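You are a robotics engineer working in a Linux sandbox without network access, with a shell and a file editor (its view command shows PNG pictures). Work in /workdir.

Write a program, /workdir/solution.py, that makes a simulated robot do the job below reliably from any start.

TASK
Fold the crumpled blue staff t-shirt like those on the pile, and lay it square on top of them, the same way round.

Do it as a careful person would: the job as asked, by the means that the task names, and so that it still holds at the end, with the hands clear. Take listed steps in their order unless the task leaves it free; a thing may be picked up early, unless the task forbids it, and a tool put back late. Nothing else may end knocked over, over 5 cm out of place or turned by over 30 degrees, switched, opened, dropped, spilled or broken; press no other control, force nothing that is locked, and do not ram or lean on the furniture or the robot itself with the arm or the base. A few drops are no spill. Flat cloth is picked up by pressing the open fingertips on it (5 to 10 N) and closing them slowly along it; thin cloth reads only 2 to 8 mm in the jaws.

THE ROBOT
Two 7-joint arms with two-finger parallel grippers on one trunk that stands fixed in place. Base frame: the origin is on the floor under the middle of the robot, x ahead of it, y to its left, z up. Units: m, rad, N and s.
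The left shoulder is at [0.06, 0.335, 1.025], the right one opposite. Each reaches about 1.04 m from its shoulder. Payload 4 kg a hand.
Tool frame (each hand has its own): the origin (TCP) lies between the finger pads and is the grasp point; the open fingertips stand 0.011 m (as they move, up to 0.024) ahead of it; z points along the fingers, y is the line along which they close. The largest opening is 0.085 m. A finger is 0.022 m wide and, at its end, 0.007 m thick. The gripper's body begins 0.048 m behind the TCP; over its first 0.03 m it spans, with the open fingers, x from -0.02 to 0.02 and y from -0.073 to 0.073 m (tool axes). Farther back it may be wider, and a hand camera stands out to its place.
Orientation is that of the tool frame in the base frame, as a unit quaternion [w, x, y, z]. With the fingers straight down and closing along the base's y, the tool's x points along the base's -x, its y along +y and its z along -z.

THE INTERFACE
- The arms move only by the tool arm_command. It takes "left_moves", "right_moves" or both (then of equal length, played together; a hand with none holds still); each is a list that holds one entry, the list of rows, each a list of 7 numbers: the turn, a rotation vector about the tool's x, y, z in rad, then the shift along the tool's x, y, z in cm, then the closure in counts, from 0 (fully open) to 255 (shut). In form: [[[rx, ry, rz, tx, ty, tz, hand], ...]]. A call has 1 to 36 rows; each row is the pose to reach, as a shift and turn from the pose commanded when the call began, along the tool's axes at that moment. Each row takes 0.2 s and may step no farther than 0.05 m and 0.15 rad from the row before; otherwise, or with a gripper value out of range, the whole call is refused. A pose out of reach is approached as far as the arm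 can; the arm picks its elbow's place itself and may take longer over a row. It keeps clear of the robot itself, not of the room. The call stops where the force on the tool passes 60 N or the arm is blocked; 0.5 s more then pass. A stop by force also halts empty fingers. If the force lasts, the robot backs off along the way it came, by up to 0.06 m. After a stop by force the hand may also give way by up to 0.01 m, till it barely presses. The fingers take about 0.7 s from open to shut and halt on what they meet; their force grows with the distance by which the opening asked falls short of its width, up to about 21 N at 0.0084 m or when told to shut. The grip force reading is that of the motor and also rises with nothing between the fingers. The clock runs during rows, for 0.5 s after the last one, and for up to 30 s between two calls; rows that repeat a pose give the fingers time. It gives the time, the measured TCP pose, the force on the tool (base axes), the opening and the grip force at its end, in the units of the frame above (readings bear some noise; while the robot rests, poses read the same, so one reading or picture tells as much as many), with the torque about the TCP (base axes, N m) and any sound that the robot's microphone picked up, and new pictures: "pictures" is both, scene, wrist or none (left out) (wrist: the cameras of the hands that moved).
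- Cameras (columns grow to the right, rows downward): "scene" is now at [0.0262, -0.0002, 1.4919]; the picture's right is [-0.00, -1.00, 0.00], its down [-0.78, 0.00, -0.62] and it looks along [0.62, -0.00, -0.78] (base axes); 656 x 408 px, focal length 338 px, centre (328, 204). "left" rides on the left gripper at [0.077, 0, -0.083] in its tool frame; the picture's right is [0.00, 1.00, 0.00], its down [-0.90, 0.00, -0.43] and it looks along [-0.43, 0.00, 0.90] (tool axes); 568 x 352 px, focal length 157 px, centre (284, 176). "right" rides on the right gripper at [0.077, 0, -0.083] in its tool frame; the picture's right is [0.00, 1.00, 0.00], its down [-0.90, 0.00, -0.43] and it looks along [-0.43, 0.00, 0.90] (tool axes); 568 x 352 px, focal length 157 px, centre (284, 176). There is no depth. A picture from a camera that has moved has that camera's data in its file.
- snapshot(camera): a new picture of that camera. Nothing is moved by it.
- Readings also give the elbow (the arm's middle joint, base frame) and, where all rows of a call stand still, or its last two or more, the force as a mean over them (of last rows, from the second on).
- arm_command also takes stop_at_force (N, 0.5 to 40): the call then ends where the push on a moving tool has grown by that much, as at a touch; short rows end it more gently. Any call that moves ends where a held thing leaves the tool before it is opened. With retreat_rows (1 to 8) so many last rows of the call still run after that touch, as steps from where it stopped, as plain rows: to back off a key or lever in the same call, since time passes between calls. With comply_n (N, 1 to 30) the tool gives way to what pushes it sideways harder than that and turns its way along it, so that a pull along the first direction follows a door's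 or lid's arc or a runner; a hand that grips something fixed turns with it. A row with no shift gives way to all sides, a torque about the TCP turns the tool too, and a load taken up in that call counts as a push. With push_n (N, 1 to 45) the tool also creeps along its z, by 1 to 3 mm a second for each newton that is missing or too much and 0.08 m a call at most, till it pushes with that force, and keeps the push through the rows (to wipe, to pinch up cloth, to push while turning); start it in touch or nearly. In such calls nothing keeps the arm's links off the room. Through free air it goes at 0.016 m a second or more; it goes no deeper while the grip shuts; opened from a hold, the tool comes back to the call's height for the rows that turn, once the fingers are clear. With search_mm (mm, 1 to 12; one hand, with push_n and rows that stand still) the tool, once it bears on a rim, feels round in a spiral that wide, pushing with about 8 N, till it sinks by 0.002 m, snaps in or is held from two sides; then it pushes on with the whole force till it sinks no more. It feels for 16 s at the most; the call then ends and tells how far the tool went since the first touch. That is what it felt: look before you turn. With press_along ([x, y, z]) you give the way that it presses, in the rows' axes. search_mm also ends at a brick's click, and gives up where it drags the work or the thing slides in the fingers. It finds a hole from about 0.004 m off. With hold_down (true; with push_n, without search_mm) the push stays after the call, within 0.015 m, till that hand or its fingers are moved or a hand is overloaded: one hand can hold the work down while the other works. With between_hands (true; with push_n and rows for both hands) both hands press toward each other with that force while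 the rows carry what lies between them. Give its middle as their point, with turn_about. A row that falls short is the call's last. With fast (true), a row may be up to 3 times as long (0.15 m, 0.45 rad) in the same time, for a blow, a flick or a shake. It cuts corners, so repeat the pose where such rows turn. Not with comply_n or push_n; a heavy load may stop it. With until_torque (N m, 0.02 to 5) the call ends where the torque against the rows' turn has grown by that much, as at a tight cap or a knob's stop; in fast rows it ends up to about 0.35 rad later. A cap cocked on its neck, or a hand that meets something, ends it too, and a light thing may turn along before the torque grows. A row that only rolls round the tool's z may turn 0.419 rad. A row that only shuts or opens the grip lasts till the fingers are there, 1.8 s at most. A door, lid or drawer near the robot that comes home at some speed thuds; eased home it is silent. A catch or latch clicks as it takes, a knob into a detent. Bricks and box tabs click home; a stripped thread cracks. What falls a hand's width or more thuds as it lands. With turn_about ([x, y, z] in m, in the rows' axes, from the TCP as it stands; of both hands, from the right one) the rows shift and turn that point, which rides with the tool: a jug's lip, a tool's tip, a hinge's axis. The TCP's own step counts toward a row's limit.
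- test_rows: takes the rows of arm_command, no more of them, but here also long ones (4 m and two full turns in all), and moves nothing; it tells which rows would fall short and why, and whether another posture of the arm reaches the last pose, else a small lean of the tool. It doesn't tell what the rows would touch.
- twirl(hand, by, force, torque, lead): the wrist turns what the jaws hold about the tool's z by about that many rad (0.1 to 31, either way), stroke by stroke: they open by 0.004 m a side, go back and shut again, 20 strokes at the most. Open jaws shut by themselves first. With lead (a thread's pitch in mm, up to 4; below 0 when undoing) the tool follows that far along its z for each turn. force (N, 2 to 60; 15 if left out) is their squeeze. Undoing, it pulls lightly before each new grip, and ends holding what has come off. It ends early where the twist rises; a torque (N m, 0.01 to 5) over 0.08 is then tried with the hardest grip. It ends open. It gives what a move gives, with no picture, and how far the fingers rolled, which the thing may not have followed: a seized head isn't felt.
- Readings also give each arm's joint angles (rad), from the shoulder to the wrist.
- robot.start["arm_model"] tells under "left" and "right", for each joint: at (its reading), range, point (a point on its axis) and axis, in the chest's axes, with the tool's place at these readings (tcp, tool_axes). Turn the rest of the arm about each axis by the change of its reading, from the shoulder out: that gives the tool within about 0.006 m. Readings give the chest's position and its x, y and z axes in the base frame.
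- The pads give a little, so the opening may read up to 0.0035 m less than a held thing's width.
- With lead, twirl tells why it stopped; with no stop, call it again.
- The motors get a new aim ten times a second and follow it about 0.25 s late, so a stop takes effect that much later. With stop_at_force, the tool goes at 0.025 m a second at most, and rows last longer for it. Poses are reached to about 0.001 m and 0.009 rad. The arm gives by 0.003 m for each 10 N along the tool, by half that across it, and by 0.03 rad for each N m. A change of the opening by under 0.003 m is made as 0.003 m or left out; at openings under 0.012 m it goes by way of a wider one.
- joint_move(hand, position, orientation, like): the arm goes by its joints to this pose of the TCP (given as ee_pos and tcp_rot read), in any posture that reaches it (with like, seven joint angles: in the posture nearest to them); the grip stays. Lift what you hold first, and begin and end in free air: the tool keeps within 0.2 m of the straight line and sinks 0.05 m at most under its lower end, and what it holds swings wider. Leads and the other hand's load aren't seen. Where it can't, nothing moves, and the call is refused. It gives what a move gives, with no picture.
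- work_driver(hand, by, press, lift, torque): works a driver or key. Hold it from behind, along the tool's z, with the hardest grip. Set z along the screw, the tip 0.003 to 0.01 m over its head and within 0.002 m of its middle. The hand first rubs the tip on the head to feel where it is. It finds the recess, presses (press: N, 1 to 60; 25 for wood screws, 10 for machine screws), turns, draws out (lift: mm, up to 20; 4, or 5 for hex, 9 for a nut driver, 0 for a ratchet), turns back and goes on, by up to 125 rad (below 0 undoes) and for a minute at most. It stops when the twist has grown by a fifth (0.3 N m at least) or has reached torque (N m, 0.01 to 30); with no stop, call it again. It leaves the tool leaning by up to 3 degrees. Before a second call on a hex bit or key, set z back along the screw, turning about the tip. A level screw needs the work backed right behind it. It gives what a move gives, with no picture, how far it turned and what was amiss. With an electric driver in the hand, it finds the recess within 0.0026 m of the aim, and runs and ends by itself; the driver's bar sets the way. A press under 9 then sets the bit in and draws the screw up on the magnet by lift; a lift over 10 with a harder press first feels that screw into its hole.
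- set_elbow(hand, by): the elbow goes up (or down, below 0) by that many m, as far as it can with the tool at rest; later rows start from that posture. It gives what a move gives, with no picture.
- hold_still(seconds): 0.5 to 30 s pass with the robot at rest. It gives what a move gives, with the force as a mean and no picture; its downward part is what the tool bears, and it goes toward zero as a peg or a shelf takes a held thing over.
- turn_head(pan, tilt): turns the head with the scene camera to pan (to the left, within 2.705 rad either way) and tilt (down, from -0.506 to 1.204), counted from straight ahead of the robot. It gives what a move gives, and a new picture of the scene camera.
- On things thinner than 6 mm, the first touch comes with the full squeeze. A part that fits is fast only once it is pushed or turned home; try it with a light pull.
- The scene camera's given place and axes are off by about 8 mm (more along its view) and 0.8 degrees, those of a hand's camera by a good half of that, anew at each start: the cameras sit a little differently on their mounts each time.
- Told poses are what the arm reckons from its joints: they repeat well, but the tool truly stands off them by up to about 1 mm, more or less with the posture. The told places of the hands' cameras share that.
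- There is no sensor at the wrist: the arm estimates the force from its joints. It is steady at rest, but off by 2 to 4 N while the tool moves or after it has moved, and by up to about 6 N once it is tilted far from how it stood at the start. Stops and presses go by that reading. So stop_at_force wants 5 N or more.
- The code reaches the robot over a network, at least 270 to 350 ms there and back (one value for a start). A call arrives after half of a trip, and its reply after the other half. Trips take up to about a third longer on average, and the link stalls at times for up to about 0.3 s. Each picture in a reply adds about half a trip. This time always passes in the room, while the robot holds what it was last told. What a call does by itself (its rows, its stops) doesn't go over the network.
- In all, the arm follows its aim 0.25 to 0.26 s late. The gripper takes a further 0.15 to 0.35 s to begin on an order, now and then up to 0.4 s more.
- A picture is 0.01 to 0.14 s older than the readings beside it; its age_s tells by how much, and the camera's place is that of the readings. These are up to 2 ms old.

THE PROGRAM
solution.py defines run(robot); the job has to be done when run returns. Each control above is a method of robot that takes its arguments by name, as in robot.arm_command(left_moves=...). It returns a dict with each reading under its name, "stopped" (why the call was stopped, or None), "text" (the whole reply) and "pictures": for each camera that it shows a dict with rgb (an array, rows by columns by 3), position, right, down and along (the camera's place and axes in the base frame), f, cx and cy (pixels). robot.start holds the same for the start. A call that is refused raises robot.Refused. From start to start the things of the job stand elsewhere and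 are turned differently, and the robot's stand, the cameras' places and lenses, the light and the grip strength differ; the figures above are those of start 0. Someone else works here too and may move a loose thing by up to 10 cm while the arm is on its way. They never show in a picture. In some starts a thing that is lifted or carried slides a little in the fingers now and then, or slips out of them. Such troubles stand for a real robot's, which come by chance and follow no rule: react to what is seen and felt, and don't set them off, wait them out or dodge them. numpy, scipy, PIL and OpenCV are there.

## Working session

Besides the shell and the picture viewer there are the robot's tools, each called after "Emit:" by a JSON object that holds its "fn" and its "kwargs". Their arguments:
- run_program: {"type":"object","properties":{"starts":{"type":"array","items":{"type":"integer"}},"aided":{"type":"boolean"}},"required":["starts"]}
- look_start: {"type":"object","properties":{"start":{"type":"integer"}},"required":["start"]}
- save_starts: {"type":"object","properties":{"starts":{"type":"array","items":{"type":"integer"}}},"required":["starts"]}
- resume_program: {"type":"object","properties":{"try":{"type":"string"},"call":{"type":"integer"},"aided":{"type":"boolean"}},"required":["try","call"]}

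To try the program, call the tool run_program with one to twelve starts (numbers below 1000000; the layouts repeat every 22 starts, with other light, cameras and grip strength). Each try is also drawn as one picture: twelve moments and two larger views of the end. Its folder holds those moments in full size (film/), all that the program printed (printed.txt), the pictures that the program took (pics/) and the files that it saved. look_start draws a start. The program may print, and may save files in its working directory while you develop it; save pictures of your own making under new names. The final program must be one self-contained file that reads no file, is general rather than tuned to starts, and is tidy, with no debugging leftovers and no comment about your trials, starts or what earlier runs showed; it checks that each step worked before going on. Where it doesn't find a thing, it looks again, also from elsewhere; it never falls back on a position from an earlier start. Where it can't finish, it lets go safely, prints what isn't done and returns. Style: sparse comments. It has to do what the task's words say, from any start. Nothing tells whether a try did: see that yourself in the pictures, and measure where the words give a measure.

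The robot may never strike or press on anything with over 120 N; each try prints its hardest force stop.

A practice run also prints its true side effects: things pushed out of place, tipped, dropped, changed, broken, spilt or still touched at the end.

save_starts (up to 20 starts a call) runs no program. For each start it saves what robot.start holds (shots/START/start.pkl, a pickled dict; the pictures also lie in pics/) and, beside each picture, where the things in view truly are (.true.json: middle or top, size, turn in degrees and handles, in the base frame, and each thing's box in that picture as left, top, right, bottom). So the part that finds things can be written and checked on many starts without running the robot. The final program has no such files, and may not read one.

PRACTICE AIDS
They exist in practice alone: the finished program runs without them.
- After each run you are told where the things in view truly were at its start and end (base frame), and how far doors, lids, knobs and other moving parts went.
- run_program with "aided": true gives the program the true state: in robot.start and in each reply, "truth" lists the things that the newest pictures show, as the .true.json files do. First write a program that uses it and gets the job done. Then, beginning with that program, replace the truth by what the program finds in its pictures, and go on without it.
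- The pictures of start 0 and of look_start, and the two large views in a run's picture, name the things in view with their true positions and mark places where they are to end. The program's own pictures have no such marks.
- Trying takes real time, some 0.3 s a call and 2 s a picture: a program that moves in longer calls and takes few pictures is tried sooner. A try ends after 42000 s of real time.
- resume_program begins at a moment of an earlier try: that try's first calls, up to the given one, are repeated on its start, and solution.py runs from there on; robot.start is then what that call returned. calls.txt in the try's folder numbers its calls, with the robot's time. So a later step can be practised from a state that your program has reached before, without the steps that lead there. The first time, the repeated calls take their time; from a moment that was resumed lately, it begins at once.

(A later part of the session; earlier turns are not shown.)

```bash
cd /workdir; cat dev/lg.py; python3 dev/lg.py 042_start48 | cut -c1-220 | head -120
```

```text
import sys,glob,re
for f in sorted(glob.glob(f'/workdir/runs/{sys.argv[1]}*/printed.txt')):
    print('#',f)
    for l in open(f):
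        l=re.sub(r'np\.float64\(([-\d.e]+)\)',lambda m:f'{float(m.group(1)):.3f}',l.rstrip()).replace('array','').replace('  ',' ')
        l=re.sub(r' corners=\S+','',l); l=re.sub(r' real=\d+','',l); l=l.replace('stopped in row','stop').replace('the force on the tool changed by as much as','F')
        if 'differs False' in l or l.startswith(' File') or '~~' in l: continue
        if len(sys.argv)>2 and not re.search(sys.argv[2],l): continue
        print(l[:200])
# /workdir/runs/042_start48/printed.txt
[survey] t=4.3 | l [0.64 0.161 1.041] e=1/0 F=[ 0. -0. 0.] g=85.2 | r [ 0.661 -0.419 1.041] e=1/0 F=[0. 0. 0.] g=85.2
[survey] t=11.6 | l [0.64 0.159 1.04 ] e=1/2 F=[-1. 0. 1.] g=85.2 | r [ 0.66 -0.42 1.04] e=1/2 F=[ 0. -1. 1.] g=85.2
[survey] t=16.1 | l [0.48 0.619 1.05 ] e=1/3 F=[0. 0. 0.] g=85.2 | r [ 0.42 -0.68 1.05] e=0/5 F=[-1. -0. -0.] g=85.2
[feel_table] t=21.8 | l [0.68 0.381 0.778] e=1/0 F=[-0. 0. 0.] g=0.0
[feel_table] t=24.4 stop 8 (left hand): F was asked; the c | l [0.68 0.38 0.748] e=0/3 F=[-1. 1. 2.] g=0.0
 == find_pile None (([ 0.707, -0.502]), 1.500)
 == survey None (0.741, 0.775, 0.483, 0.510)
[look] t=27.8 | l [0.479 0.621 1.049] e=2/6 F=[-1. 0. 0.] g=0.0 | r [ 0.42 -0.68 1.05] e=0/3 F=[-2. -1. -0.] g=85.2
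   top_z=0.801 own_corners=[[0.527,-0.037,0.742],[0.53,-0.071,0.742],[0.501,0.168,0.742],[0.589,0.287,0.747]] lies_open=0.27 neck=[0.717,0.218,0.745]
   pile [0.71, -0.504, 0.769] -89.0
 == lying_flat None
 == corner_spots ({'left': ([0.586, 0.267]), 'right': ([ 0.548, -0.053])}, {'left': 1.450, 'right': -1.691})
[grab] t=32.7 | l [0.586 0.267 0.841] e=1/6 F=[-1. 1. 0.] g=42.4 | r [ 0.547 -0.053 0.842] e=1/5 F=[-0. -0. 1.] g=41.6
[grab] t=35.6 | l [0.587 0.266 0.752] e=2/15 F=[-1. 0. 6.] g=42.4 | r [ 0.548 -0.053 0.753] e=3/9 F=[-0. -2. 4.] g=41.6
[grab] t=41.7 | l [0.586 0.267 0.754] e=0/15 F=[-0. 0. 6.] g=5.2 | r [ 0.549 -0.053 0.755] e=0/7 F=[0. 0. 6.] g=2.8
[lift] t=46.0 | l [0.399 0.24 1.421] e=7/14 F=[-1. 1. 0.] g=3.2 | r [ 0.389 -0.092 1.417] e=5/1 F=[ 2. -1. -1.] g=2.4
[stretch] t=50.5 stop 16 (left hand): F was asked; the | l [0.393 0.31 1.421] e=0/5 F=[-1. -4. -0.] g=3.2 | r [ 0.392 -0.157 1.42 ] e=0/12 F=[ 1. 2. -0.] g=2.4
[lay] t=56.1 | l [1.006 0.314 0.8 ] e=7/9 F=[-0. -6. 0.] g=2.8 | r [ 1.008 -0.164 0.801] e=9/12 F=[ 0. 4. -1.] g=2.4
[lay] t=57.7 | l [1.037 0.309 0.781] e=2/15 F=[-1. -3. 1.] g=2.8 | r [ 1.038 -0.159 0.784] e=4/15 F=[ 0. 3. -0.] g=2.4
[look] t=65.0 | l [0.478 0.623 1.047] e=5/5 F=[ 0. -0. 0.] g=42.0 | r [ 0.419 -0.68  1.049] e=1/9 F=[ 1. -0. 0.] g=41.2
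   top_z=0.788 own_corners=[[0.968,-0.196,0.759],[0.627,-0.24,0.742],[0.455,0.111,0.718],[1.059,0.255,0.777]] lies_open=0.81 neck=[0.759,0.316,0.742]
   pile [0.71, -0.504, 0.769] -89.0
 == lying_flat None
 == side_spots ({'left': ([0.535, 0.165]), 'right': ([ 0.65 , -0.228])}, {'left': 1.856, 'right': -1.286})
[grab] t=69.9 | l [0.538 0.165 0.843] e=4/9 F=[-1. 1. 1.] g=51.2 | r [ 0.651 -0.229 0.842] e=2/6 F=[-1. -0. -0.] g=50.8
[grab] t=71.8 | l [0.535 0.164 0.751] e=1/9 F=[-1. -1. 1.] g=51.2 | r [ 0.651 -0.228 0.75 ] e=1/6 F=[-0. -1. 0.] g=50.8
[grab] t=79.1 | l [0.537 0.164 0.75 ] e=0/14 F=[-0. 0. 8.] g=3.2 | r [ 0.653 -0.227 0.749] e=0/15 F=[ 1. -1. 8.] g=4.4
[lift] t=83.5 | l [0.412 0.31 1.378] e=6/5 F=[-1. 0. -1.] g=3.2 | r [ 0.372 -0.11  1.377] e=5/6 F=[ 0. -2. -0.] g=4.4
[stretch] t=86.6 | l [0.42 0.357 1.381] e=1/9 F=[-0. 0. 0.] g=3.2 | r [ 0.369 -0.158 1.381] e=0/7 F=[ 1. 0. -1.] g=4.4
[lay] t=92.2 | l [0.927 0.306 0.802] e=2/7 F=[-1. 0. 0.] g=3.2 | r [ 0.874 -0.208 0.801] e=1/7 F=[ 0. -1. 0.] g=4.0
[lay] t=93.7 | l [0.957 0.303 0.768] e=2/11 F=[-1. -1. -1.] g=3.2 | r [ 0.904 -0.209 0.766] e=1/7 F=[-0. -0. -1.] g=4.0
[look] t=99.6 | l [0.478 0.618 1.046] e=5/9 F=[-0. -1. 1.] g=42.0 | r [ 0.418 -0.679 1.047] e=4/8 F=[ 0. -0. -1.] g=42.0
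   top_z=0.769 own_corners=[[0.492,-0.251,0.743],[0.9,-0.215,0.746],[0.886,0.333,0.75],[0.46,0.299,0.65]] lies_open=0.85 neck=[0.747,0.409,0.742]
   pile [0.71, -0.504, 0.769] -89.0
 == lying_flat (([0.747, 0.424]), 90.400)
 == cross_spots ({'left': ([0.945, 0.08 ]), 'right': ([0.532, 0.077])}, {'left': 3.149, 'right': -3.134})
[sweep_flap] t=109.5 | l [1.002 0.106 0.753] e=0/4 F=[-0. 1. 1.] g=85.2 | r [ 1.004 -0.144 0.752] e=1/6 F=[ 1. -0. -0.] g=85.2
[look] t=115.7 | l [0.483 0.62 1.048] e=3/6 F=[-2. -1. 1.] g=85.2 | r [ 0.419 -0.678 1.048] e=3/9 F=[-0. -1. 0.] g=85.2
   top_z=0.768 own_corners=[[0.519,-0.264,0.742],[0.988,-0.226,0.754],[0.88,0.303,0.754],[0.46,0.283,0.652]] lies_open=0.89 neck=[0.744,0.408,0.742]
   pile [0.71, -0.504, 0.769] -89.0
 == sweep_flap True
 == lying_flat (([0.743, 0.423]), 93.700)
 == cross_spots ({'left': ([0.959, 0.091]), 'right': ([0.547, 0.064])}, {'left': 3.205, 'right': -3.078})
 == sweep_flap False
 == spread (([0.743, 0.423]), 93.700)
 == cross_spots ({'left': ([0.959, 0.091]), 'right': ([0.547, 0.064])}, {'left': 3.205, 'right': -3.078})
[grab] t=122.0 | l [0.957 0.089 0.842] e=3/4 F=[-1. -0. 1.] g=50.0 | r [0.55 0.065 0.843] e=4/7 F=[ 1. -1. 0.] g=49.2
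[grab] t=124.5 | l [0.959 0.091 0.758] e=2/4 F=[-0. 0. 0.] g=50.0 | r [0.547 0.064 0.756] e=1/7 F=[ 1. -1. -0.] g=49.2
[grab] t=130.5 | l [0.962 0.089 0.756] e=0/4 F=[-2. 0. 8.] g=4.0 | r [0.547 0.065 0.754] e=0/9 F=[-0. -3. 8.] g=0.0
[grab] t=132.1 | r [0.546 0.064 0.776] e=5/6 F=[ 0. -1. -1.] g=56.8
[grab] t=133.3 | r [0.547 0.065 0.754] e=1/5 F=[ 0. -0. -0.] g=56.8
[grab] t=137.8 | r [0.548 0.066 0.754] e=0/8 F=[ 2. -2. 10.] g=4.0
[lift] t=142.8 | l [0.892 0.485 1.116] e=10/15 F=[-2. 0. 1.] g=3.6 | r [0.466 0.484 1.12 ] e=6/6 F=[ 3. -2. 1.] g=4.0
[stretch] t=144.5 | l [0.896 0.485 1.125] e=1/6 F=[-2. -0. -0.] g=3.6 | r [0.459 0.484 1.127] e=1/11 F=[ 3. -3. 0.] g=4.0
[lay] t=148.4 | l [0.896 0.086 0.79 ] e=2/6 F=[-3. 1. 1.] g=3.6 | r [0.459 0.085 0.788] e=3/10 F=[ 1. -1. 1.] g=3.6
[lay] t=149.8 | l [0.894 0.034 0.763] e=1/5 F=[-2. 1. 2.] g=3.6 | r [0.462 0.036 0.763] e=1/10 F=[ 1. -1. 0.] g=3.6
[look] t=156.3 | l [0.479 0.62 1.047] e=3/6 F=[-1. -1. 1.] g=41.6 | r [ 0.418 -0.68  1.049] e=2/6 F=[-1. -1. -0.] g=41.6
   top_z=0.773 own_corners=[[0.485,0.304,0.676],[0.871,0.29,0.742],[0.964,0.235,0.747],[0.471,0.239,0.585]] lies_open=0.46 neck=[0.674,0.362,0.742]
 == find_pile None (([ 0.708, -0.502]), 1.500)
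[slide_pile] t=160.8 | r [ 0.709 -0.7  0.86 ] e=2/8 F=[-0. -1. 1.] g=85.2
[slide_pile] t=162.8 | r [ 0.71 -0.697 0.766] e=1/7 F=[ 0. -1. 1.] g=85.2
[slide_pile] t=164.3 | r [ 0.711 -0.698 0.741] e=2/5 F=[-0. -1. 1.] g=85.2
[slide_pile] t=170.5 | r [ 0.701 -0.339 0.74 ] e=1/7 F=[ 0. -2. 0.] g=85.2
[look] t=175.0 | l [0.479 0.621 1.05 ] e=2/6 F=[ 0. -0. 0.] g=41.6 | r [ 0.421 -0.678 1.049] e=3/7 F=[-1. -1. -0.] g=85.2
   top_z=0.773 own_corners=[[0.485,0.304,0.676],[0.871,0.29,0.742],[0.964,0.235,0.747],[0.471,0.239,0.585]] lies_open=0.46 neck=[0.674,0.362,0.742]
 == find_pile None (([ 0.705, -0.182]), -0.400)
[mark] t=178.8 | l [0.621 0.156 1.033] e=2/6 F=[-1. 0. 1.] g=85.2
 == mark (([0.644, 0.144]), 88.200)
 == measure_fold (([0.644, 0.144]), 88.200) 0.137
[heights] t=180.6 | l [0.643 0.261 1.031] e=1/6 F=[ 1. -0. 1.] g=85.2
[heights] t=182.7 | l [0.707 0.165 1.031] e=1/5 F=[-0. -0. 0.] g=85.2
[heights] t=184.8 | l [0.587 0.126 1.031] e=1/6 F=[0. 0. 1.] g=85.2
 == heights [0.006 0.008 0.008 0.008 0.01 0.012]
[grab] t=190.2 | r [0.512 0.042 0.845] e=4/9 F=[-0. -1. -0.] g=58.4 | l [0.518 0.282 0.84 ] e=1/5 F=[ 0. -0. 1.] g=60.0
[grab] t=193.6 | r [0.509 0.045 0.749] e=2/9 F=[-0. -1. 1.] g=58.4 | l [0.518 0.282 0.749] e=2/4 F=[-1. 0. 2.] g=58.4
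[grab] t=203.9 | r [0.511 0.047 0.752] e=0/11 F=[ 2. -0. 10.] g=8.4 | l [0.52 0.282 0.753] e=0/10 F=[-1. -2. 10.] g=8.8
[lift] t=209.2 | l [ 0.782 -0.14  1.289] e=5/1 F=[-5. 2. 0.] g=5.2 | r [ 0.541 -0.145 1.282] e=10/7 F=[ 4. -1. -1.] g=7.6
[lay] t=215.7 | l [0.788 0.276 0.799] e=4/9 F=[-0. -1. 1.] g=5.2 | r [0.545 0.277 0.802] e=2/6 F=[-0. -2. -0.] g=7.2
[lay] t=217.2 | l [0.786 0.33 0.763] e=2/7 F=[-1. -1. 4.] g=5.2 | r [0.545 0.331 0.764] e=3/5 F=[ 0. -2. 2.] g=7.6
[look] t=224.8 | l [0.478 0.621 1.047] e=4/7 F=[-1. 0. 1.] g=42.4 | r [ 0.415 -0.681 1.045] e=7/6 F=[-1. -0. 0.] g=41.6
   top_z=0.795 own_corners=[[0.808,0.255,0.742],[0.806,0.033,0.742],[0.733,-0.135,0.795],[0.755,0.196,0.741]] lies_open=0.44 neck=[0.868,0.202,0.742]
[mark] t=228.3 | l [0.589 0.219 1.032] e=1/7 F=[0. 0. 1.] g=85.2
 == mark (([0.651, 0.222]), 1.300)
 == measure_fold (([0.651, 0.222]), 1.300) 0.14200000000000002
[heights] t=230.8 | l [0.639 0.295 1.033] e=2/8 F=[-0. 1. 1.] g=85.2
[heights] t=233.4 | l [0.704 0.201 1.033] e=2/7 F=[ 1. -0. 0.] g=85.2
[heights] t=235.3 | l [0.584 0.161 1.033] e=2/8 F=[ 0. -1. 1.] g=85.2
 == heights [0.008 0.008 0.01 0.014 0.018 0.02 ]
[grab] t=240.9 | l [0.544 0.088 0.843] e=2/6 F=[1. 0. 1.] g=58.4 | r [0.782 0.094 0.843] e=4/8 F=[-1. -0. -0.] g=58.4
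[grab] t=242.6 | l [0.543 0.088 0.755] e=1/6 F=[ 0. -0. 1.] g=58.4 | r [0.78 0.095 0.757] e=4/10 F=[1. 0. 1.] g=58.4
[grab] t=251.5 | l [0.547 0.088 0.757] e=0/19 F=[-0. 0. 10.] g=8.8 | r [0.779 0.098 0.756] e=0/16 F=[ 1. 1. 10.] g=8.4
[lift] t=255.4 | l [0.549 0.158 1.254] e=7/6 F=[ 1. 0. -0.] g=8.4 | r [0.794 0.149 1.247] e=14/9 F=[-2. 0. 0.] g=4.4
Attempt 1 failed: the lower layer slipped from the fingers
[recover] t=261.9 | r [ 0.417 -0.677 1.05 ] e=4/1 F=[-1. -2. -1.] g=64.8
[drag_out] t=268.0 | l [0.654 0.408 0.791] e=2/8 F=[-0. 0. 2.] g=5.2
[drag_out] t=269.9 | l [0.652 0.441 0.909] e=2/6 F=[-0. 0. -1.] g=65.6
[look] t=273.3 | l [0.479 0.621 1.047] e=4/3 F=[0. 0. 1.] g=65.6 | r [ 0.419 -0.682 1.05 ] e=2/1 F=[-0. -1. -0.] g=64.8
   top_z=0.852 own_corners=[[0.629,0.174,0.742],[0.613,0.307,0.747],[0.663,0.27,0.75],[0.535,0.21,0.741]] lies_open=0.17 neck=[0.687,0.321,0.743]
 == find_pile None (([ 0.705, -0.182]), -0.300)
[slide_pile] t=277.9 | r [0.711 0.008 0.859] e=3/11 F=[-0. -2. -1.] g=83.2
[slide_pile] t=279.8 | r [0.707 0.007 0.766] e=1/7 F=[-1. -1. -0.] g=83.2
[slide_pile] t=281.3 | r [0.708 0.008 0.745] e=5/11 F=[-3. -2. 7.] g=83.6
[slide_pile] t=287.6 | r [ 0.714 -0.356 0.738] e=3/8 F=[-2. 4. 6.] g=83.6
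[look] t=292.4 | l [0.48 0.62 1.051] e=1/5 F=[-0. 0. 0.] g=65.6 | r [ 0.42 -0.68  1.048] e=2/7 F=[-1. -1. -0.] g=83.2
   top_z=0.852 own_corners=[[0.629,0.174,0.742],[0.613,0.307,0.747],[0.663,0.27,0.75],[0.535,0.21,0.741]] lies_open=0.17 neck=[0.687,0.321,0.743]
   pile [0.706, -0.502, 0.769] -92.0
 == find_pile None (([ 0.704, -0.501]), -1.300)
 == lying_flat None
 == corner_spots ({'left': ([0.725, 0.408]), 'right': ([0.616, 0.189])}, {'left': 1.111, 'right': -2.031})
[grab] t=299.2 | l [0.726 0.407 0.843] e=3/2 F=[ 0. -0. 0.] g=42.4 | r [0.618 0.187 0.841] e=3/6 F=[-0. -0. 0.] g=40.8
[grab] t=301.2 | l [0.725 0.408 0.75 ] e=1/2 F=[-0. 0. 2.] g=42.0 | r [0.616 0.189 0.753] e=2/6 F=[-1. -1. 3.] g=41.2
[grab] t=307.3 | l [0.725 0.409 0.748] e=0/5 F=[-1. 0. 7.] g=0.0 | r [0.618 0.19 0.753] e=0/6 F=[-0. -0. 6.] g=4.0
[grab] t=308.8 | l [0.725 0.408 0.779] e=3/2 F=[-1. -0. 1.] g=48.8
[grab] t=310.2 | l [0.725 0.409 0.75 ] e=1/2 F=[-1. -0. -0.] g=48.8
[grab] t=312.0 | l [0.726 0.409 0.748] e=0/2 F=[ 0. 0. -0.] g=0.0
[grab] t=313.6 | l [0.726 0.409 0.781] e=0/3 F=[-0. -0. -0.] g=55.2
[grab] t=314.9 | l [0.725 0.408 0.75 ] e=1/2 F=[-0. 0. 1.] g=55.2
[grab] t=317.2 | l [0.725 0.409 0.748] e=0/3 F=[-0. -0. 3.] g=0.0
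[grab] t=318.7 | l [0.725 0.409 0.78 ] e=1/7 F=[-1. 0. 0.] g=61.6Traceback (most recent call last):
  File "/workdir/dev/lg.py", line 9, in <module>
    print(l[:200])
    ~~~~~^^^^^^^^^
BrokenPipeError: [Errno 32] Broken pipe
```

```bash
cd /workdir; python3 dev/lg.py 042_start48 | cut -c1-180 | sed -n 121,175p; ls runs/042_start48 runs/042_start48/pics | head -150 | tr '\n' ' '
```

```text
[recover] t=322.8 | l [0.48 0.621 1.047] e=3/6 F=[-1. 0. 2.] g=65.6
[drag_out] t=332.2 | r [ 0.647 -0.197 0.792] e=5/4 F=[-2. -0. -0.] g=3.2
[drag_out] t=334.9 | r [ 0.653 -0.226 0.91 ] e=1/6 F=[-1. -1. -0.] g=65.6
[look] t=339.2 | l [0.479 0.621 1.051] e=1/6 F=[1. 1. 0.] g=65.6 | r [ 0.42 -0.678 1.052] e=3/6 F=[-0. -0. -0.] g=65.6
   top_z=0.814 own_corners=[[0.649,-0.23,0.742],[0.593,0.039,0.741],[0.719,0.307,0.741],[0.587,0.227,0.748]] lies_open=0.27 neck=[0.643,0.314,0.741]
   pile [0.706, -0.502, 0.769] -92.0
 == lying_flat None
 == corner_spots ({'left': ([0.766, 0.347]), 'right': ([ 0.656, -0.206])}, {'left': 1.376, 'right': -1.766})
[grab] t=344.5 | l [0.765 0.347 0.843] e=2/6 F=[-0. -1. 0.] g=42.0 | r [ 0.657 -0.208 0.839] e=3/11 F=[-0. -1. 1.] g=40.8
[grab] t=346.4 | l [0.766 0.347 0.752] e=1/6 F=[-1. -0. 6.] g=42.4 | r [ 0.656 -0.205 0.75 ] e=1/11 F=[-1. -1. -1.] g=40.8
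[grab] t=349.6 | l [0.766 0.347 0.753] e=0/8 F=[-2. 0. 6.] g=2.8 | r [ 0.656 -0.205 0.75 ] e=0/6 F=[-1. -1. 6.] g=4.0
[lift] t=354.5 | l [0.39 0.364 1.416] e=6/5 F=[-0. 0. 0.] g=2.4 | r [ 0.396 -0.208 1.419] e=4/9 F=[ 1. -1. 0.] g=4.0
[stretch] t=359.9 stop 20 (right hand): F was asked; the | l [0.393 0.45 1.421] e=0/4 F=[ 0. -3. -1.] g=2.4 | r [ 0.393 -0.297 1.42 ] e=0/8 F=[ 1. 3. -0.] g=4.0
[lay] t=365.6 | l [1.005 0.455 0.798] e=8/12 F=[-2. -4. 1.] g=2.4 | r [ 1.007 -0.3  0.802] e=6/7 F=[-0. 3. -1.] g=4.0
[lay] t=366.9 | l [1.037 0.45 0.781] e=1/16 F=[-1. -3. 2.] g=2.4 | r [ 1.037 -0.297 0.782] e=2/12 F=[-1. 2. -0.] g=4.0
[look] t=375.3 | l [0.48 0.623 1.049] e=3/8 F=[0. 1. 0.] g=41.6 | r [ 0.421 -0.681 1.046] e=4/7 F=[-1. -1. 0.] g=42.0
   top_z=0.771 own_corners=[[1.064,-0.337,0.742],[0.844,0.006,0.742],[1.095,0.388,0.749],[0.595,-0.049,0.754]] lies_open=0.7 neck=[0.737,0.298,0.742]
   pile [0.706, -0.502, 0.769] -92.0
 == lying_flat None
 == side_spots ({'left': ([0.645, 0.04 ]), 'right': ([ 0.99, -0.24])}, {'left': 2.460, 'right': -3.282})
[grab] t=381.4 | l [0.647 0.04 0.845] e=5/5 F=[1. 1. 1.] g=50.4 | r [ 0.99 -0.241 0.845] e=4/5 F=[ 0. 0. -0.] g=50.8
[grab] t=384.0 | l [0.645 0.039 0.75 ] e=1/7 F=[-0. 0. 0.] g=50.4 | r [ 0.99 -0.239 0.756] e=1/5 F=[ 0. -0. -0.] g=50.0
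[grab] t=388.3 | l [0.646 0.041 0.75 ] e=0/11 F=[ 1. -0. 9.] g=3.2 | r [ 0.998 -0.238 0.754] e=0/18 F=[0. 1. 7.] g=2.0
[grab] t=390.3 | r [ 0.996 -0.24  0.769] e=12/38 F=[-0. -0. 0.] g=57.2
[grab] t=392.2 | r [ 0.999 -0.238 0.756] e=1/2 F=[-0. -2. 1.] g=57.2
[grab] t=396.1 | r [ 1.002 -0.234 0.755] e=0/6 F=[-2. 1. 10.] g=3.6
[lift] t=401.6 | l [0.414 0.332 1.37 ] e=10/8 F=[-0. -1. -0.] g=3.2 | r [ 0.38 -0.129 1.377] e=8/21 F=[ 2. 1. -2.] g=3.2
[stretch] t=403.9 stop 5 (left hand): F was asked; the c | l [0.42 0.343 1.378] e=0/8 F=[-1. -4. -0.] g=3.2 | r [ 0.371 -0.14  1.378] e=0/8 F=[ 1. 2. -1.] g=3.2
[lay] t=409.3 | l [0.922 0.293 0.802] e=4/9 F=[-1. -4. -0.] g=3.2 | r [ 0.874 -0.191 0.806] e=6/9 F=[0. 2. 0.] g=3.2
[lay] t=410.8 | l [0.952 0.287 0.765] e=1/5 F=[-1. -3. 1.] g=3.2 | r [ 0.903 -0.193 0.766] e=1/6 F=[-0. 3. 1.] g=3.2
[look] t=417.3 | l [0.481 0.621 1.052] e=2/7 F=[ 0. 0. -0.] g=42.0 | r [ 0.417 -0.68  1.046] e=5/11 F=[-0. -0. -0.] g=42.0
   top_z=0.772 own_corners=[[0.831,-0.224,0.745],[0.575,-0.271,0.745],[0.463,0.226,0.654],[0.879,0.277,0.75]] lies_open=0.81 neck=[0.734,0.37,0.742]
   pile [0.706, -0.502, 0.769] -92.0
 == lying_flat None
 == side_spots ({'left': ([0.505, 0.26 ]), 'right': ([ 0.562, -0.26 ])}, {'left': 1.681, 'right': -1.461})
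[grab] t=424.0 | l [0.505 0.262 0.839] e=3/8 F=[0. 0. 0.] g=48.0 | r [ 0.565 -0.262 0.843] e=4/10 F=[-0. -1. -0.] g=48.0
[grab] t=425.9 | l [0.505 0.261 0.75 ] e=1/6 F=[-1. -0. -0.] g=48.0 | r [ 0.563 -0.261 0.75 ] e=1/9 F=[-0. -0. -0.] g=48.0
[grab] t=436.8 | l [0.506 0.26 0.75 ] e=0/10 F=[-1. -1. 8.] g=2.8 | r [ 0.565 -0.26  0.75 ] e=0/13 F=[ 0. -0. 8.] g=7.2
[lift] t=442.1 | l [0.416 0.355 1.371] e=6/11 F=[ 0. -0. 1.] g=2.8 | r [ 0.367 -0.169 1.367] e=8/5 F=[ 0. -1. -1.] g=4.4
[stretch] t=445.3 stop 9 (left hand): F was asked; the c | l [0.422 0.395 1.374] e=0/15 F=[ 0. -4. 0.] g=2.8 | r [ 0.367 -0.207 1.374] e=0/9 F=[2. 3. 0.] g=4.4
[lay] t=450.7 | l [0.92 0.349 0.802] e=2/4 F=[-2. -4. 0.] g=2.8 | r [ 0.865 -0.251 0.804] e=3/5 F=[-0. 3. 0.] g=4.0
[lay] t=452.0 | l [0.95 0.347 0.767] e=1/5 F=[-1. -4. 1.] g=2.8 | r [ 0.895 -0.252 0.765] e=1/7 F=[-1. 2. -1.] g=4.0
[look] t=458.3 | l [0.48 0.621 1.051] e=1/4 F=[0. 0. 0.] g=41.6 | r [ 0.42 -0.681 1.051] e=2/7 F=[-1. -1. 0.] g=42.0
   top_z=0.77 own_corners=[[0.48,-0.204,0.747],[0.928,-0.265,0.742],[0.868,0.3,0.75],[0.458,0.298,0.672]] lies_open=0.87 neck=[0.766,0.421,0.742]
   pile [0.706, -0.502, 0.769] -92.0
 == lying_flat None
 == side_spots ({'left': ([0.512, 0.325]), 'right': ([ 0.525, -0.1 ])}, {'left': 1.600, 'right': -1.541})
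[grab] t=463.8 | l [0.514 0.327 0.841] e=3/5 F=[-0. 1. 0.] g=48.8 | r [ 0.525 -0.102 0.838] e=4/10 F=[-0. -1. 0.] g=51.2
[grab] t=465.9 | l [0.511 0.325 0.75 ] e=1/6 F=[-1. 1. 1.] g=48.8 | r [ 0.525 -0.1  0.75 ] e=1/10 F=[-2. -2. 0.] g=51.2
[grab] t=476.9 | l [0.513 0.324 0.75 ] e=0/7 F=[-1. 0. 8.] g=4.8 | r [ 0.528 -0.1  0.75 ] e=0/10 F=[-0. -1. 8.] g=4.0
[lift] t=481.1 | l [0.424 0.333 1.375] e=4/8 F=[ 0. 0. -1.] g=2.4 | r [ 0.366 -0.094 1.373] e=7/8 F=[ 1. -1. -1.] g=4.0
[stretch] t=483.7 stop 6 (right hand): F was asked; the | l [0.429 0.353 1.378] e=0/10 F=[-0. -3. 0.] g=2.4 | r [ 0.365 -0.119 1.379] e=0/9 F=[ 2. 3. -2.] g=4.0
[lay] t=488.9 | l [0.926 0.288 0.799] e=5/5 F=[-1. -3. 0.] g=2.4 | r [ 0.868 -0.183 0.804] e=3/3 F=[-0. 2. -0.] g=4.0
[lay] t=490.2 | l [0.959 0.281 0.765] e=1/7 F=[-1. -1. 1.] g=2.4 | r [ 0.896 -0.188 0.766] e=1/5 F=[ 0. 2. -0.] g=4.0
[look] t=496.0 | l [0.48 0.62 1.054] e=4/4 F=[-0. -0. 1.] g=41.2 | r [ 0.418 -0.682 1.049] e=3/7 F=[-1. -2. 0.] g=41.6
runs/042_start48: calls.txt film film.png pics printed.txt solution.py state_1018.5.pkl state_1044.6.pkl state_1047.7.pkl state_1075.0.pkl state_1102.6.pkl state_1129.6.pkl state_115.7.pkl state_1157.6.pkl state_1186.3.pkl state_1211.2.pkl state_1214.6.pkl state_1244.9.pkl state_1275.7.pkl state_1302.2.pkl state_1331.8.pkl state_1360.9.pkl state_1385.8.pkl state_1389.0.pkl state_1408.2.pkl state_156.3.pkl state_175.0.pkl state_224.8.pkl state_27.8.pkl state_273.3.pkl state_292.4.pkl state_339.2.pkl state_375.3.pkl state_417.3.pkl state_458.3.pkl state_496.0.pkl state_527.4.pkl state_539.6.pkl state_575.7.pkl state_596.2.pkl state_638.7.pkl state_65.0.pkl state_681.0.pkl state_697.6.pkl state_736.0.pkl state_761.7.pkl state_791.2.pkl state_819.3.pkl state_847.4.pkl state_873.4.pkl state_876.5.pkl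 state_904.7.pkl state_932.1.pkl state_962.4.pkl state_989.9.pkl state_99.6.pkl  runs/042_start48/pics: 000_left.json 000_left.png 000_right.json 000_right.png 000_scene.json 000_scene.png 001_scene.json 001_scene.png 002_left.json 002_left.png 002_right.json 002_right.png 003_left.json 003_left.png 003_right.json 003_right.png 005_scene.json 005_scene.png 009_scene.json 009_scene.png 010_scene.json 010_scene.png 014_scene.json 014_scene.png 019_scene.json 019_scene.png 020_scene.json 020_scene.png 024_scene.json 024_scene.png 025_scene.json 025_scene.png 029_scene.json 029_scene.png 033_scene.json 033_scene.png 034_scene.json 034_scene.png 042_scene.json 042_scene.png 043_scene.json 043_scene.png 046_scene.json 046_scene.png 047_scene.json 047_scene.png 052_scene.json 052_scene.png 053_left.json 053_left.png 054_left.json 054_left.png 055_left.json 055_left.png 056_left.json 056_left.png 058_scene.json 058_scene.png 062_scene.json 062_scene.png 065_scene.json 065_scene.png 066_left.json 066_left.png 067_left.json 067_left.png 068_left.json 068_left.png 069_left.json 069_left.png 070_scene.json 070_scene.png 073_scene.json 073_scene.png 078_scene.json 078_scene.png 079_scene.json 079_scene.png 083_scene.json 083_scene.png 084_scene.json 084_scene.png 100_scene.json 100_scene.png 101_scene.json 101_scene.png 104_scene.json 104_scene.png 105_scene.json 105_scene.png 108_scene.json 
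```

```bash
cd /workdir; python3 dev/lg.py 042_start54 '==|Attempt|lies_open|SAID|TEXT|\[lift|\[stretch|drag' | cut -c1-190 | head -130
```

```text
# /workdir/runs/042_start54/printed.txt
 == find_pile None (([ 0.707, -0.502]), 1.100)
 == survey None (0.741, 0.774, 0.480, 0.508)
   top_z=0.801 own_corners=[[0.589,-0.052,0.742],[0.594,-0.086,0.742],[0.546,0.15,0.742],[0.624,0.276,0.747]] lies_open=0.27 neck=[0.757,0.217,0.745]
 == lying_flat None
 == corner_spots ({'left': ([0.623, 0.255]), 'right': ([ 0.61 , -0.072])}, {'left': 1.530, 'right': -1.611})
[lift] t=41.8 | l [0.389 0.243 1.417] e=4/6 F=[ 0. 2. -1.] g=3.2 | r [ 0.387 -0.093 1.415] e=6/2 F=[ 0. 3. -1.] g=5.2
[stretch] t=45.3 stop 12 (left hand): F was asked; the | l [0.391 0.292 1.42 ] e=0/7 F=[-0. -1. -0.] g=3.2 | r [ 0.391 -0.145 1.42 ] e=0/7 F=[ 0. 3. -0.] g=5.2
   top_z=0.77 own_corners=[[1.029,-0.077,0.746],[0.66,-0.252,0.758],[0.457,0.085,0.696],[1.061,0.308,0.77]] lies_open=0.85 neck=[0.72,0.313,0.742]
 == lying_flat None
 == side_spots ({'left': ([0.51, 0.14]), 'right': ([ 0.68 , -0.275])}, {'left': 1.960, 'right': -1.182})
[lift] t=78.9 | l [0.406 0.313 1.381] e=4/1 F=[-1. 1. -2.] g=4.4 | r [ 0.372 -0.145 1.378] e=6/5 F=[ 0. 4. -2.] g=6.4
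[stretch] t=82.3 stop 10 (left hand): F was asked; the | l [0.412 0.358 1.383] e=0/10 F=[-0. -3. 0.] g=4.4 | r [ 0.371 -0.19  1.383] e=0/2 F=[ 0. 5. -1.] g=6.4
   top_z=0.767 own_corners=[[0.509,-0.162,0.742],[0.962,-0.183,0.76],[0.88,0.312,0.752],[0.462,0.258,0.645]] lies_open=0.81 neck=[0.73,0.398,0.742]
 == lying_flat None
 == side_spots ({'left': ([0.542, 0.328]), 'right': ([ 0.532, -0.198])}, {'left': 1.552, 'right': -1.590})
[lift] t=116.3 | l [0.373 0.283 1.344] e=5/9 F=[ 0. 0. -0.] g=4.8 | r [ 0.404 -0.248 1.344] e=5/7 F=[ 1. 4. -2.] g=6.8
[stretch] t=118.8 stop 7 (left hand): F was asked; the c | l [0.375 0.308 1.349] e=0/12 F=[ 1. 1. -0.] g=1.2 | r [ 0.407 -0.274 1.348] e=0/7 F=[-1. 3. -2.] g=6.8
[drag_out] t=140.2 | r [ 0.653 -0.202 0.795] e=6/6 F=[ 0. 1. -1.] g=5.6
[drag_out] t=142.0 | r [ 0.65 -0.229 0.911] e=1/6 F=[ 1. 1. -1.] g=64.8
   top_z=0.825 own_corners=[[0.661,-0.181,0.777],[0.647,0.071,0.741],[0.766,0.334,0.741],[0.65,0.088,0.741]] lies_open=0.26 neck=[0.584,0.311,0.749]
 == lying_flat None
 == corner_spots ({'left': ([0.656, 0.34 ]), 'right': ([0.752, 0.1 ])}, {'left': 1.951, 'right': -1.790})
[lift] t=160.9 | l [0.39 0.208 1.418] e=3/5 F=[-0. 1. 0.] g=2.8 | r [ 0.391 -0.056 1.415] e=6/10 F=[ 0. 3. -2.] g=2.8
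[stretch] t=163.6 stop 8 (right hand): F was asked; the | l [0.39 0.236 1.42 ] e=0/13 F=[-0. -1. -0.] g=2.8 | r [ 0.388 -0.086 1.422] e=0/12 F=[-1. 6. -2.] g=2.8
   top_z=0.787 own_corners=[[0.593,-0.216,0.742],[0.704,-0.09,0.748],[0.833,0.086,0.742],[0.634,0.101,0.745]] lies_open=0.46 neck=[0.991,0.225,0.742]
 == lying_flat None
 == corner_spots ({'left': ([0.639, 0.078]), 'right': ([ 0.615, -0.218])}, {'left': 1.493, 'right': -1.649})
[lift] t=196.8 | l [0.391 0.226 1.417] e=4/7 F=[-1. 0. -1.] g=4.0 | r [ 0.387 -0.081 1.418] e=5/6 F=[-0. 2. -1.] g=3.6
[stretch] t=204.7 stop 7 (left hand): the held thing left the tool; the commanded pose is now the | l [0.389 0.375 1.422] e=0/9 F=[ 1. 0. -1.] g=0.0 | r [ 0.39 -0.227 1.42 ] e=0/8 F=[ 1. 3. 
[drag_out] t=218.4 | r [ 0.649 -0.198 0.791] e=1/4 F=[-1. 2. -2.] g=3.2
[drag_out] t=221.9 | r [ 0.649 -0.228 0.91 ] e=1/3 F=[-0. 1. 0.] g=65.6
   top_z=0.809 own_corners=[[0.633,-0.207,0.777],[0.624,0.212,0.795],[0.56,0.341,0.741],[0.715,0.231,0.764]] lies_open=0.23 neck=[0.652,0.228,0.746]
 == lying_flat None
 == corner_spots ({'left': ([0.561, 0.17 ]), 'right': ([ 0.66 , -0.206])}, {'left': 1.828, 'right': -1.314})
[lift] t=241.3 | l [0.389 0.275 1.419] e=3/5 F=[-0. -0. 1.] g=4.4 | r [ 0.39 -0.125 1.418] e=3/7 F=[-0. 3. -2.] g=3.6
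[stretch] t=244.4 stop 10 (right hand): F was asked; the | l [0.39 0.31 1.421] e=0/11 F=[-2. -4. -0.] g=4.4 | r [ 0.39 -0.162 1.42 ] e=0/6 F=[ 0. 7. -2.] g=3.6
   top_z=0.78 own_corners=[[1.031,-0.09,0.76],[1.119,0.294,0.745],[0.632,0.325,0.752],[0.611,-0.153,0.751]] lies_open=0.79 neck=[0.521,0.134,0.742]
 == lying_flat None
 == side_spots None
 == corner_spots ({'left': ([0.527, 0.207]), 'right': ([ 0.621, -0.161])}, {'left': 1.822, 'right': -1.320})
[lift] t=278.1 | l [0.387 0.266 1.417] e=6/11 F=[ 0. 0. -1.] g=2.0 | r [ 0.387 -0.12  1.416] e=6/10 F=[-1. 3. -3.] g=4.0
[stretch] t=280.7 stop 7 (left hand): F was asked; the c | l [0.39 0.293 1.421] e=0/18 F=[-1. -2. -1.] g=2.0 | r [ 0.39 -0.144 1.421] e=0/6 F=[-0. 6. -2.] g=4.0
   top_z=0.777 own_corners=[[0.539,-0.186,0.742],[0.459,0.196,0.681],[0.846,0.344,0.741],[1.094,-0.137,0.761]] lies_open=0.8 neck=[1.059,0.18,0.759]
 == lying_flat None
 == side_spots ({'left': ([ 0.528, -0.105]), 'right': ([ 0.963, -0.11 ])}, {'left': 3.130, 'right': -3.011})
[lift] t=319.2 | l [0.412 0.317 1.375] e=5/6 F=[-1. -2. 2.] g=3.2 | r [ 0.365 -0.126 1.363] e=17/7 F=[-1. 2. -1.] g=6.4
[stretch] t=321.6 stop 5 (right hand): the held thing left the tool; the commanded pose is now the | l [0.418 0.343 1.378] e=0/4 F=[ 0. -1. 2.] g=3.2 | r [ 0.369 -0.148 1.379] e=0/8 F=[-1. 4
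[drag_out] t=338.4 | l [0.652 0.407 0.792] e=2/4 F=[ 1. -0. 0.] g=3.2
[drag_out] t=341.1 | l [0.65 0.438 0.91 ] e=1/3 F=[2. 0. 1.] g=65.6
   top_z=0.8 own_corners=[[0.601,0.33,0.746],[0.524,0.205,0.742],[0.649,-0.202,0.742],[0.776,-0.041,0.742]] lies_open=0.32 neck=[0.662,-0.102,0.742]
 == lying_flat None
 == corner_spots ({'left': ([0.642, 0.426]), 'right': ([0.521, 0.178])}, {'left': 1.115, 'right': -2.027})
[lift] t=365.0 | l [0.387 0.217 1.417] e=5/3 F=[1. 1. 0.] g=4.0 | r [ 0.39 -0.07  1.415] e=6/4 F=[-1. 3. -1.] g=4.0
[stretch] t=367.3 stop 6 (right hand): F was asked; the | l [0.39 0.236 1.421] e=0/7 F=[ 0. -2. 2.] g=4.0 | r [ 0.389 -0.087 1.421] e=0/6 F=[-0. 4. -2.] g=4.0
   top_z=0.772 own_corners=[[1.055,0.122,0.744],[1.05,-0.067,0.752],[0.537,-0.115,0.745],[0.486,0.193,0.746]] lies_open=0.66 neck=[0.449,0.112,0.719]
 == lying_flat None
 == side_spots ({'left': ([ 0.508, -0.052]), 'right': ([ 0.963, -0.078])}, {'left': 3.087, 'right': -3.055})
[lift] t=401.9 | l [0.383 0.272 1.349] e=6/6 F=[-1. -1. 1.] g=4.4 | r [ 0.401 -0.193 1.351] e=9/25 F=[-0. 3. -2.] g=4.4
[stretch] t=404.1 stop 5 (right hand): F was asked; the | l [0.387 0.284 1.351] e=0/10 F=[ 0. -1. 1.] g=4.4 | r [ 0.393 -0.207 1.351] e=0/8 F=[ 0. 6. -2.] g=4.4
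   top_z=0.78 own_corners=[[0.548,-0.291,0.745],[0.861,-0.258,0.742],[0.785,0.221,0.747],[0.447,0.174,0.688]] lies_open=0.74 neck=[0.746,0.35,0.742]
 == lying_flat None
 == side_spots ({'left': ([0.51 , 0.218]), 'right': ([ 0.555, -0.267])}, {'left': 1.663, 'right': -1.478})
[lift] t=436.8 | l [0.416 0.349 1.379] e=5/6 F=[-1. -1. -0.] g=3.6 | r [ 0.362 -0.143 1.376] e=10/10 F=[ 1. 3. -2.] g=4.0
[stretch] t=439.9 stop 9 (right hand): F was asked; the | l [0.422 0.381 1.382] e=0/4 F=[-0. -4. 1.] g=3.6 | r [ 0.363 -0.181 1.383] e=0/12 F=[ 0. 5. -2.] g=4.0
   top_z=0.762 own_corners=[[0.926,-0.248,0.753],[0.533,-0.229,0.752],[0.448,0.261,0.675],[0.878,0.302,0.752]] lies_open=0.86 neck=[0.746,0.41,0.742]
 == lying_flat None
 == side_spots ({'left': ([0.502, 0.302]), 'right': ([ 0.528, -0.215])}, {'left': 1.619, 'right': -1.523})
[lift] t=469.2 | l [0.41 0.346 1.378] e=3/5 F=[ 0. -0. -1.] g=4.0 | r [ 0.366 -0.179 1.374] e=8/5 F=[-1. 3. -2.] g=3.6
[stretch] t=471.9 stop 8 (left hand): F was asked; the c | l [0.413 0.373 1.38 ] e=0/10 F=[-1. -3. 0.] g=4.0 | r [ 0.37 -0.206 1.379] e=0/14 F=[-0. 7. -1.] g=3.6
   top_z=0.762 own_corners=[[0.511,-0.234,0.745],[0.95,-0.24,0.753],[0.89,0.321,0.75],[0.448,0.27,0.664]] lies_open=0.88 neck=[0.74,0.417,0.742]
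 == lying_flat (([0.734, 0.432]), 88.500)
 == cross_spots ({'left': ([0.92 , 0.082]), 'right': ([0.51 , 0.092])}, {'left': 3.116, 'right': -3.167})
 == sweep_flap False
 == spread (([0.734, 0.432]), 88.500)
 == cross_spots ({'left': ([0.92 , 0.082]), 'right': ([0.51 , 0.092])}, {'left': 3.116, 'right': -3.167})
   SAID left hand out of reach, approached as far as the arm can: row 17 (row 17: joint 1 at its end (1 is at the shoulder); short by 0.03 m and 0.07 rad) left joints allow a turn about the 
   SAID left hand out of reach, approached as far as the arm can: row 1 (row 1: joint 1 at its end (1 is at the shoulder); short by 0.035 m and 0.087 rad) left joints allow a turn about the 
Attempt 1 failed: the cloth is out of reach
   top_z=0.762 own_corners=[[0.511,-0.234,0.745],[0.95,-0.24,0.753],[0.89,0.321,0.75],[0.448,0.27,0.664]] lies_open=0.88 neck=[0.74,0.417,0.742]
 == lying_flat (([0.734, 0.432]), 88.600)
 == cross_spots ({'left': ([0.92 , 0.082]), 'right': ([0.51 , 0.092])}, {'left': 3.117, 'right': -3.166})
 == sweep_flap False
 == spread (([0.734, 0.432]), 88.600)
 == cross_spots ({'left': ([0.92 , 0.082]), 'right': ([0.51 , 0.092])}, {'left': 3.117, 'right': -3.166})
   SAID left hand out of reach, approached as far as the arm can: row 17 (row 17: joint 1 at its end (1 is at the shoulder); short by 0.032 m and 0.035 rad) left joints allow a turn about th
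   SAID left hand out of reach, approached as far as the arm can: row 1 (row 1: joint 1 at its end (1 is at the shoulder); short by 0.035 m and 0.035 rad) left joints allow a turn about the 
Attempt 2 failed: the cloth is out of reach
   top_z=0.762 own_corners=[[0.511,-0.234,0.745],[0.95,-0.24,0.753],[0.89,0.321,0.75],[0.448,0.27,0.664]] lies_open=0.88 neck=[0.74,0.417,0.742]
 == lying_flat (([0.735, 0.432]), 88.500)
 == cross_spots ({'left': ([0.921, 0.082]), 'right': ([0.51 , 0.092])}, {'left': 3.116, 'right': -3.167})
 == sweep_flap False
 == spread (([0.735, 0.432]), 88.500)
 == cross_spots ({'left': ([0.921, 0.082]), 'right': ([0.51 , 0.092])}, {'left': 3.116, 'right': -3.167})
   SAID left hand out of reach, approached as far as the arm can: row 17 (row 17: joint 1 at its end (1 is at the shoulder); short by 0.033 m and 0.035 rad) left joints allow a turn about th
   SAID left hand out of reach, approached as far as the arm can: row 1 (row 1: joint 1 at its end (1 is at the shoulder); short by 0.036 m and 0.035 rad) left joints allow a turn about the 
Attempt 3 failed: the cloth is out of reach
   top_z=0.762 own_corners=[[0.511,-0.234,0.745],[0.95,-0.24,0.753],[0.89,0.321,0.75],[0.448,0.27,0.664]] lies_open=0.88 neck=[0.74,0.417,0.742]
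 == lying_flat (([0.734, 0.432]), 88.600)
 == cross_spots ({'left': ([0.92 , 0.082]), 'right': ([0.51 , 0.092])}, {'left': 3.117, 'right': -3.167})
 == sweep_flap False
 == spread (([0.734, 0.432]), 88.600)
 == cross_spots ({'left': ([0.92 , 0.082]), 'right': ([0.51 , 0.092])}, {'left': 3.117, 'right': -3.167})
   SAID left hand out of reach, approached as far as the arm can: row 17 (row 17: joint 1 at its end (1 is at the shoulder); short by 0.03 m and 0.017 rad) left joints allow a turn about the
   SAID left hand out of reach, approached as far as the arm can: row 1 (row 1: joint 1 at its end (1 is at the shoulder); short by 0.035 m and 0.035 rad) left joints allow a turn about the 
Attempt 4 failed: the cloth is out of reach
   top_z=0.762 own_corners=[[0.511,-0.234,0.745],[0.95,-0.24,0.753],[0.89,0.321,0.75],[0.448,0.27,0.664]] lies_open=0.88 neck=[0.74,0.417,0.742]
 == lying_flat (([0.734, 0.432]), 88.600)
 == cross_spots ({'left': ([0.92 , 0.082]), 'right': ([0.51 , 0.092])}, {'left': 3.117, 'right': -3.166})
 == sweep_flap False
 == spread (([0.734, 0.432]), 88.600)
 == cross_spots ({'left': ([0.92 , 0.082]), 'right': ([0.51 , 0.092])}, {'left': 3.117, 'right': -3.166})
   SAID left hand out of reach, approached as far as the arm can: row 17 (row 17: joint 1 at its end (1 is at the shoulder); short by 0.029 m and 0.017 rad) left joints allow a turn about th
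   SAID left hand out of reach, approached as far as the arm can: row 1 (row 1: joint 1 at its end (1 is at the shoulder); short by 0.034 m and 0.035 rad) left joints allow a turn about the 
Attempt 5 failed: the cloth is out of reach
   top_z=0.762 own_corners=[[0.511,-0.234,0.745],[0.95,-0.24,0.753],[0.89,0.321,0.75],[0.448,0.27,0.664]] lies_open=0.88 neck=[0.74,0.417,0.742]
 == lying_flat (([0.734, 0.432]), 88.600)
 == cross_spots ({'left': ([0.92 , 0.082]), 'right': ([0.51 , 0.092])}, {'left': 3.117, 'right': -3.167})
 == sweep_flap False
 == spread (([0.734, 0.432]), 88.600)
 == cross_spots ({'left': ([0.92 , 0.082]), 'right': ([0.51 , 0.092])}, {'left': 3.117, 'right': -3.167})
   SAID left hand out of reach, approached as far as the arm can: row 17 (row 17: joint 1 at its end (1 is at the shoulder); short by 0.029 m and 0.017 rad) left joints allow a turn about th
   SAID left hand out of reach, approached as far as the arm can: row 1 (row 1: joint 1 at its end (1 is at the shoulder); short by 0.034 m and 0.035 rad) left joints allow a turn about the 
Attempt 6 failed: the cloth is out of reach
   top_z=0.762 own_corners=[[0.511,-0.234,0.745],[0.95,-0.24,0.753],[0.89,0.321,0.75],[0.448,0.27,0.664]] lies_open=0.88 neck=[0.74,0.417,0.742]
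```

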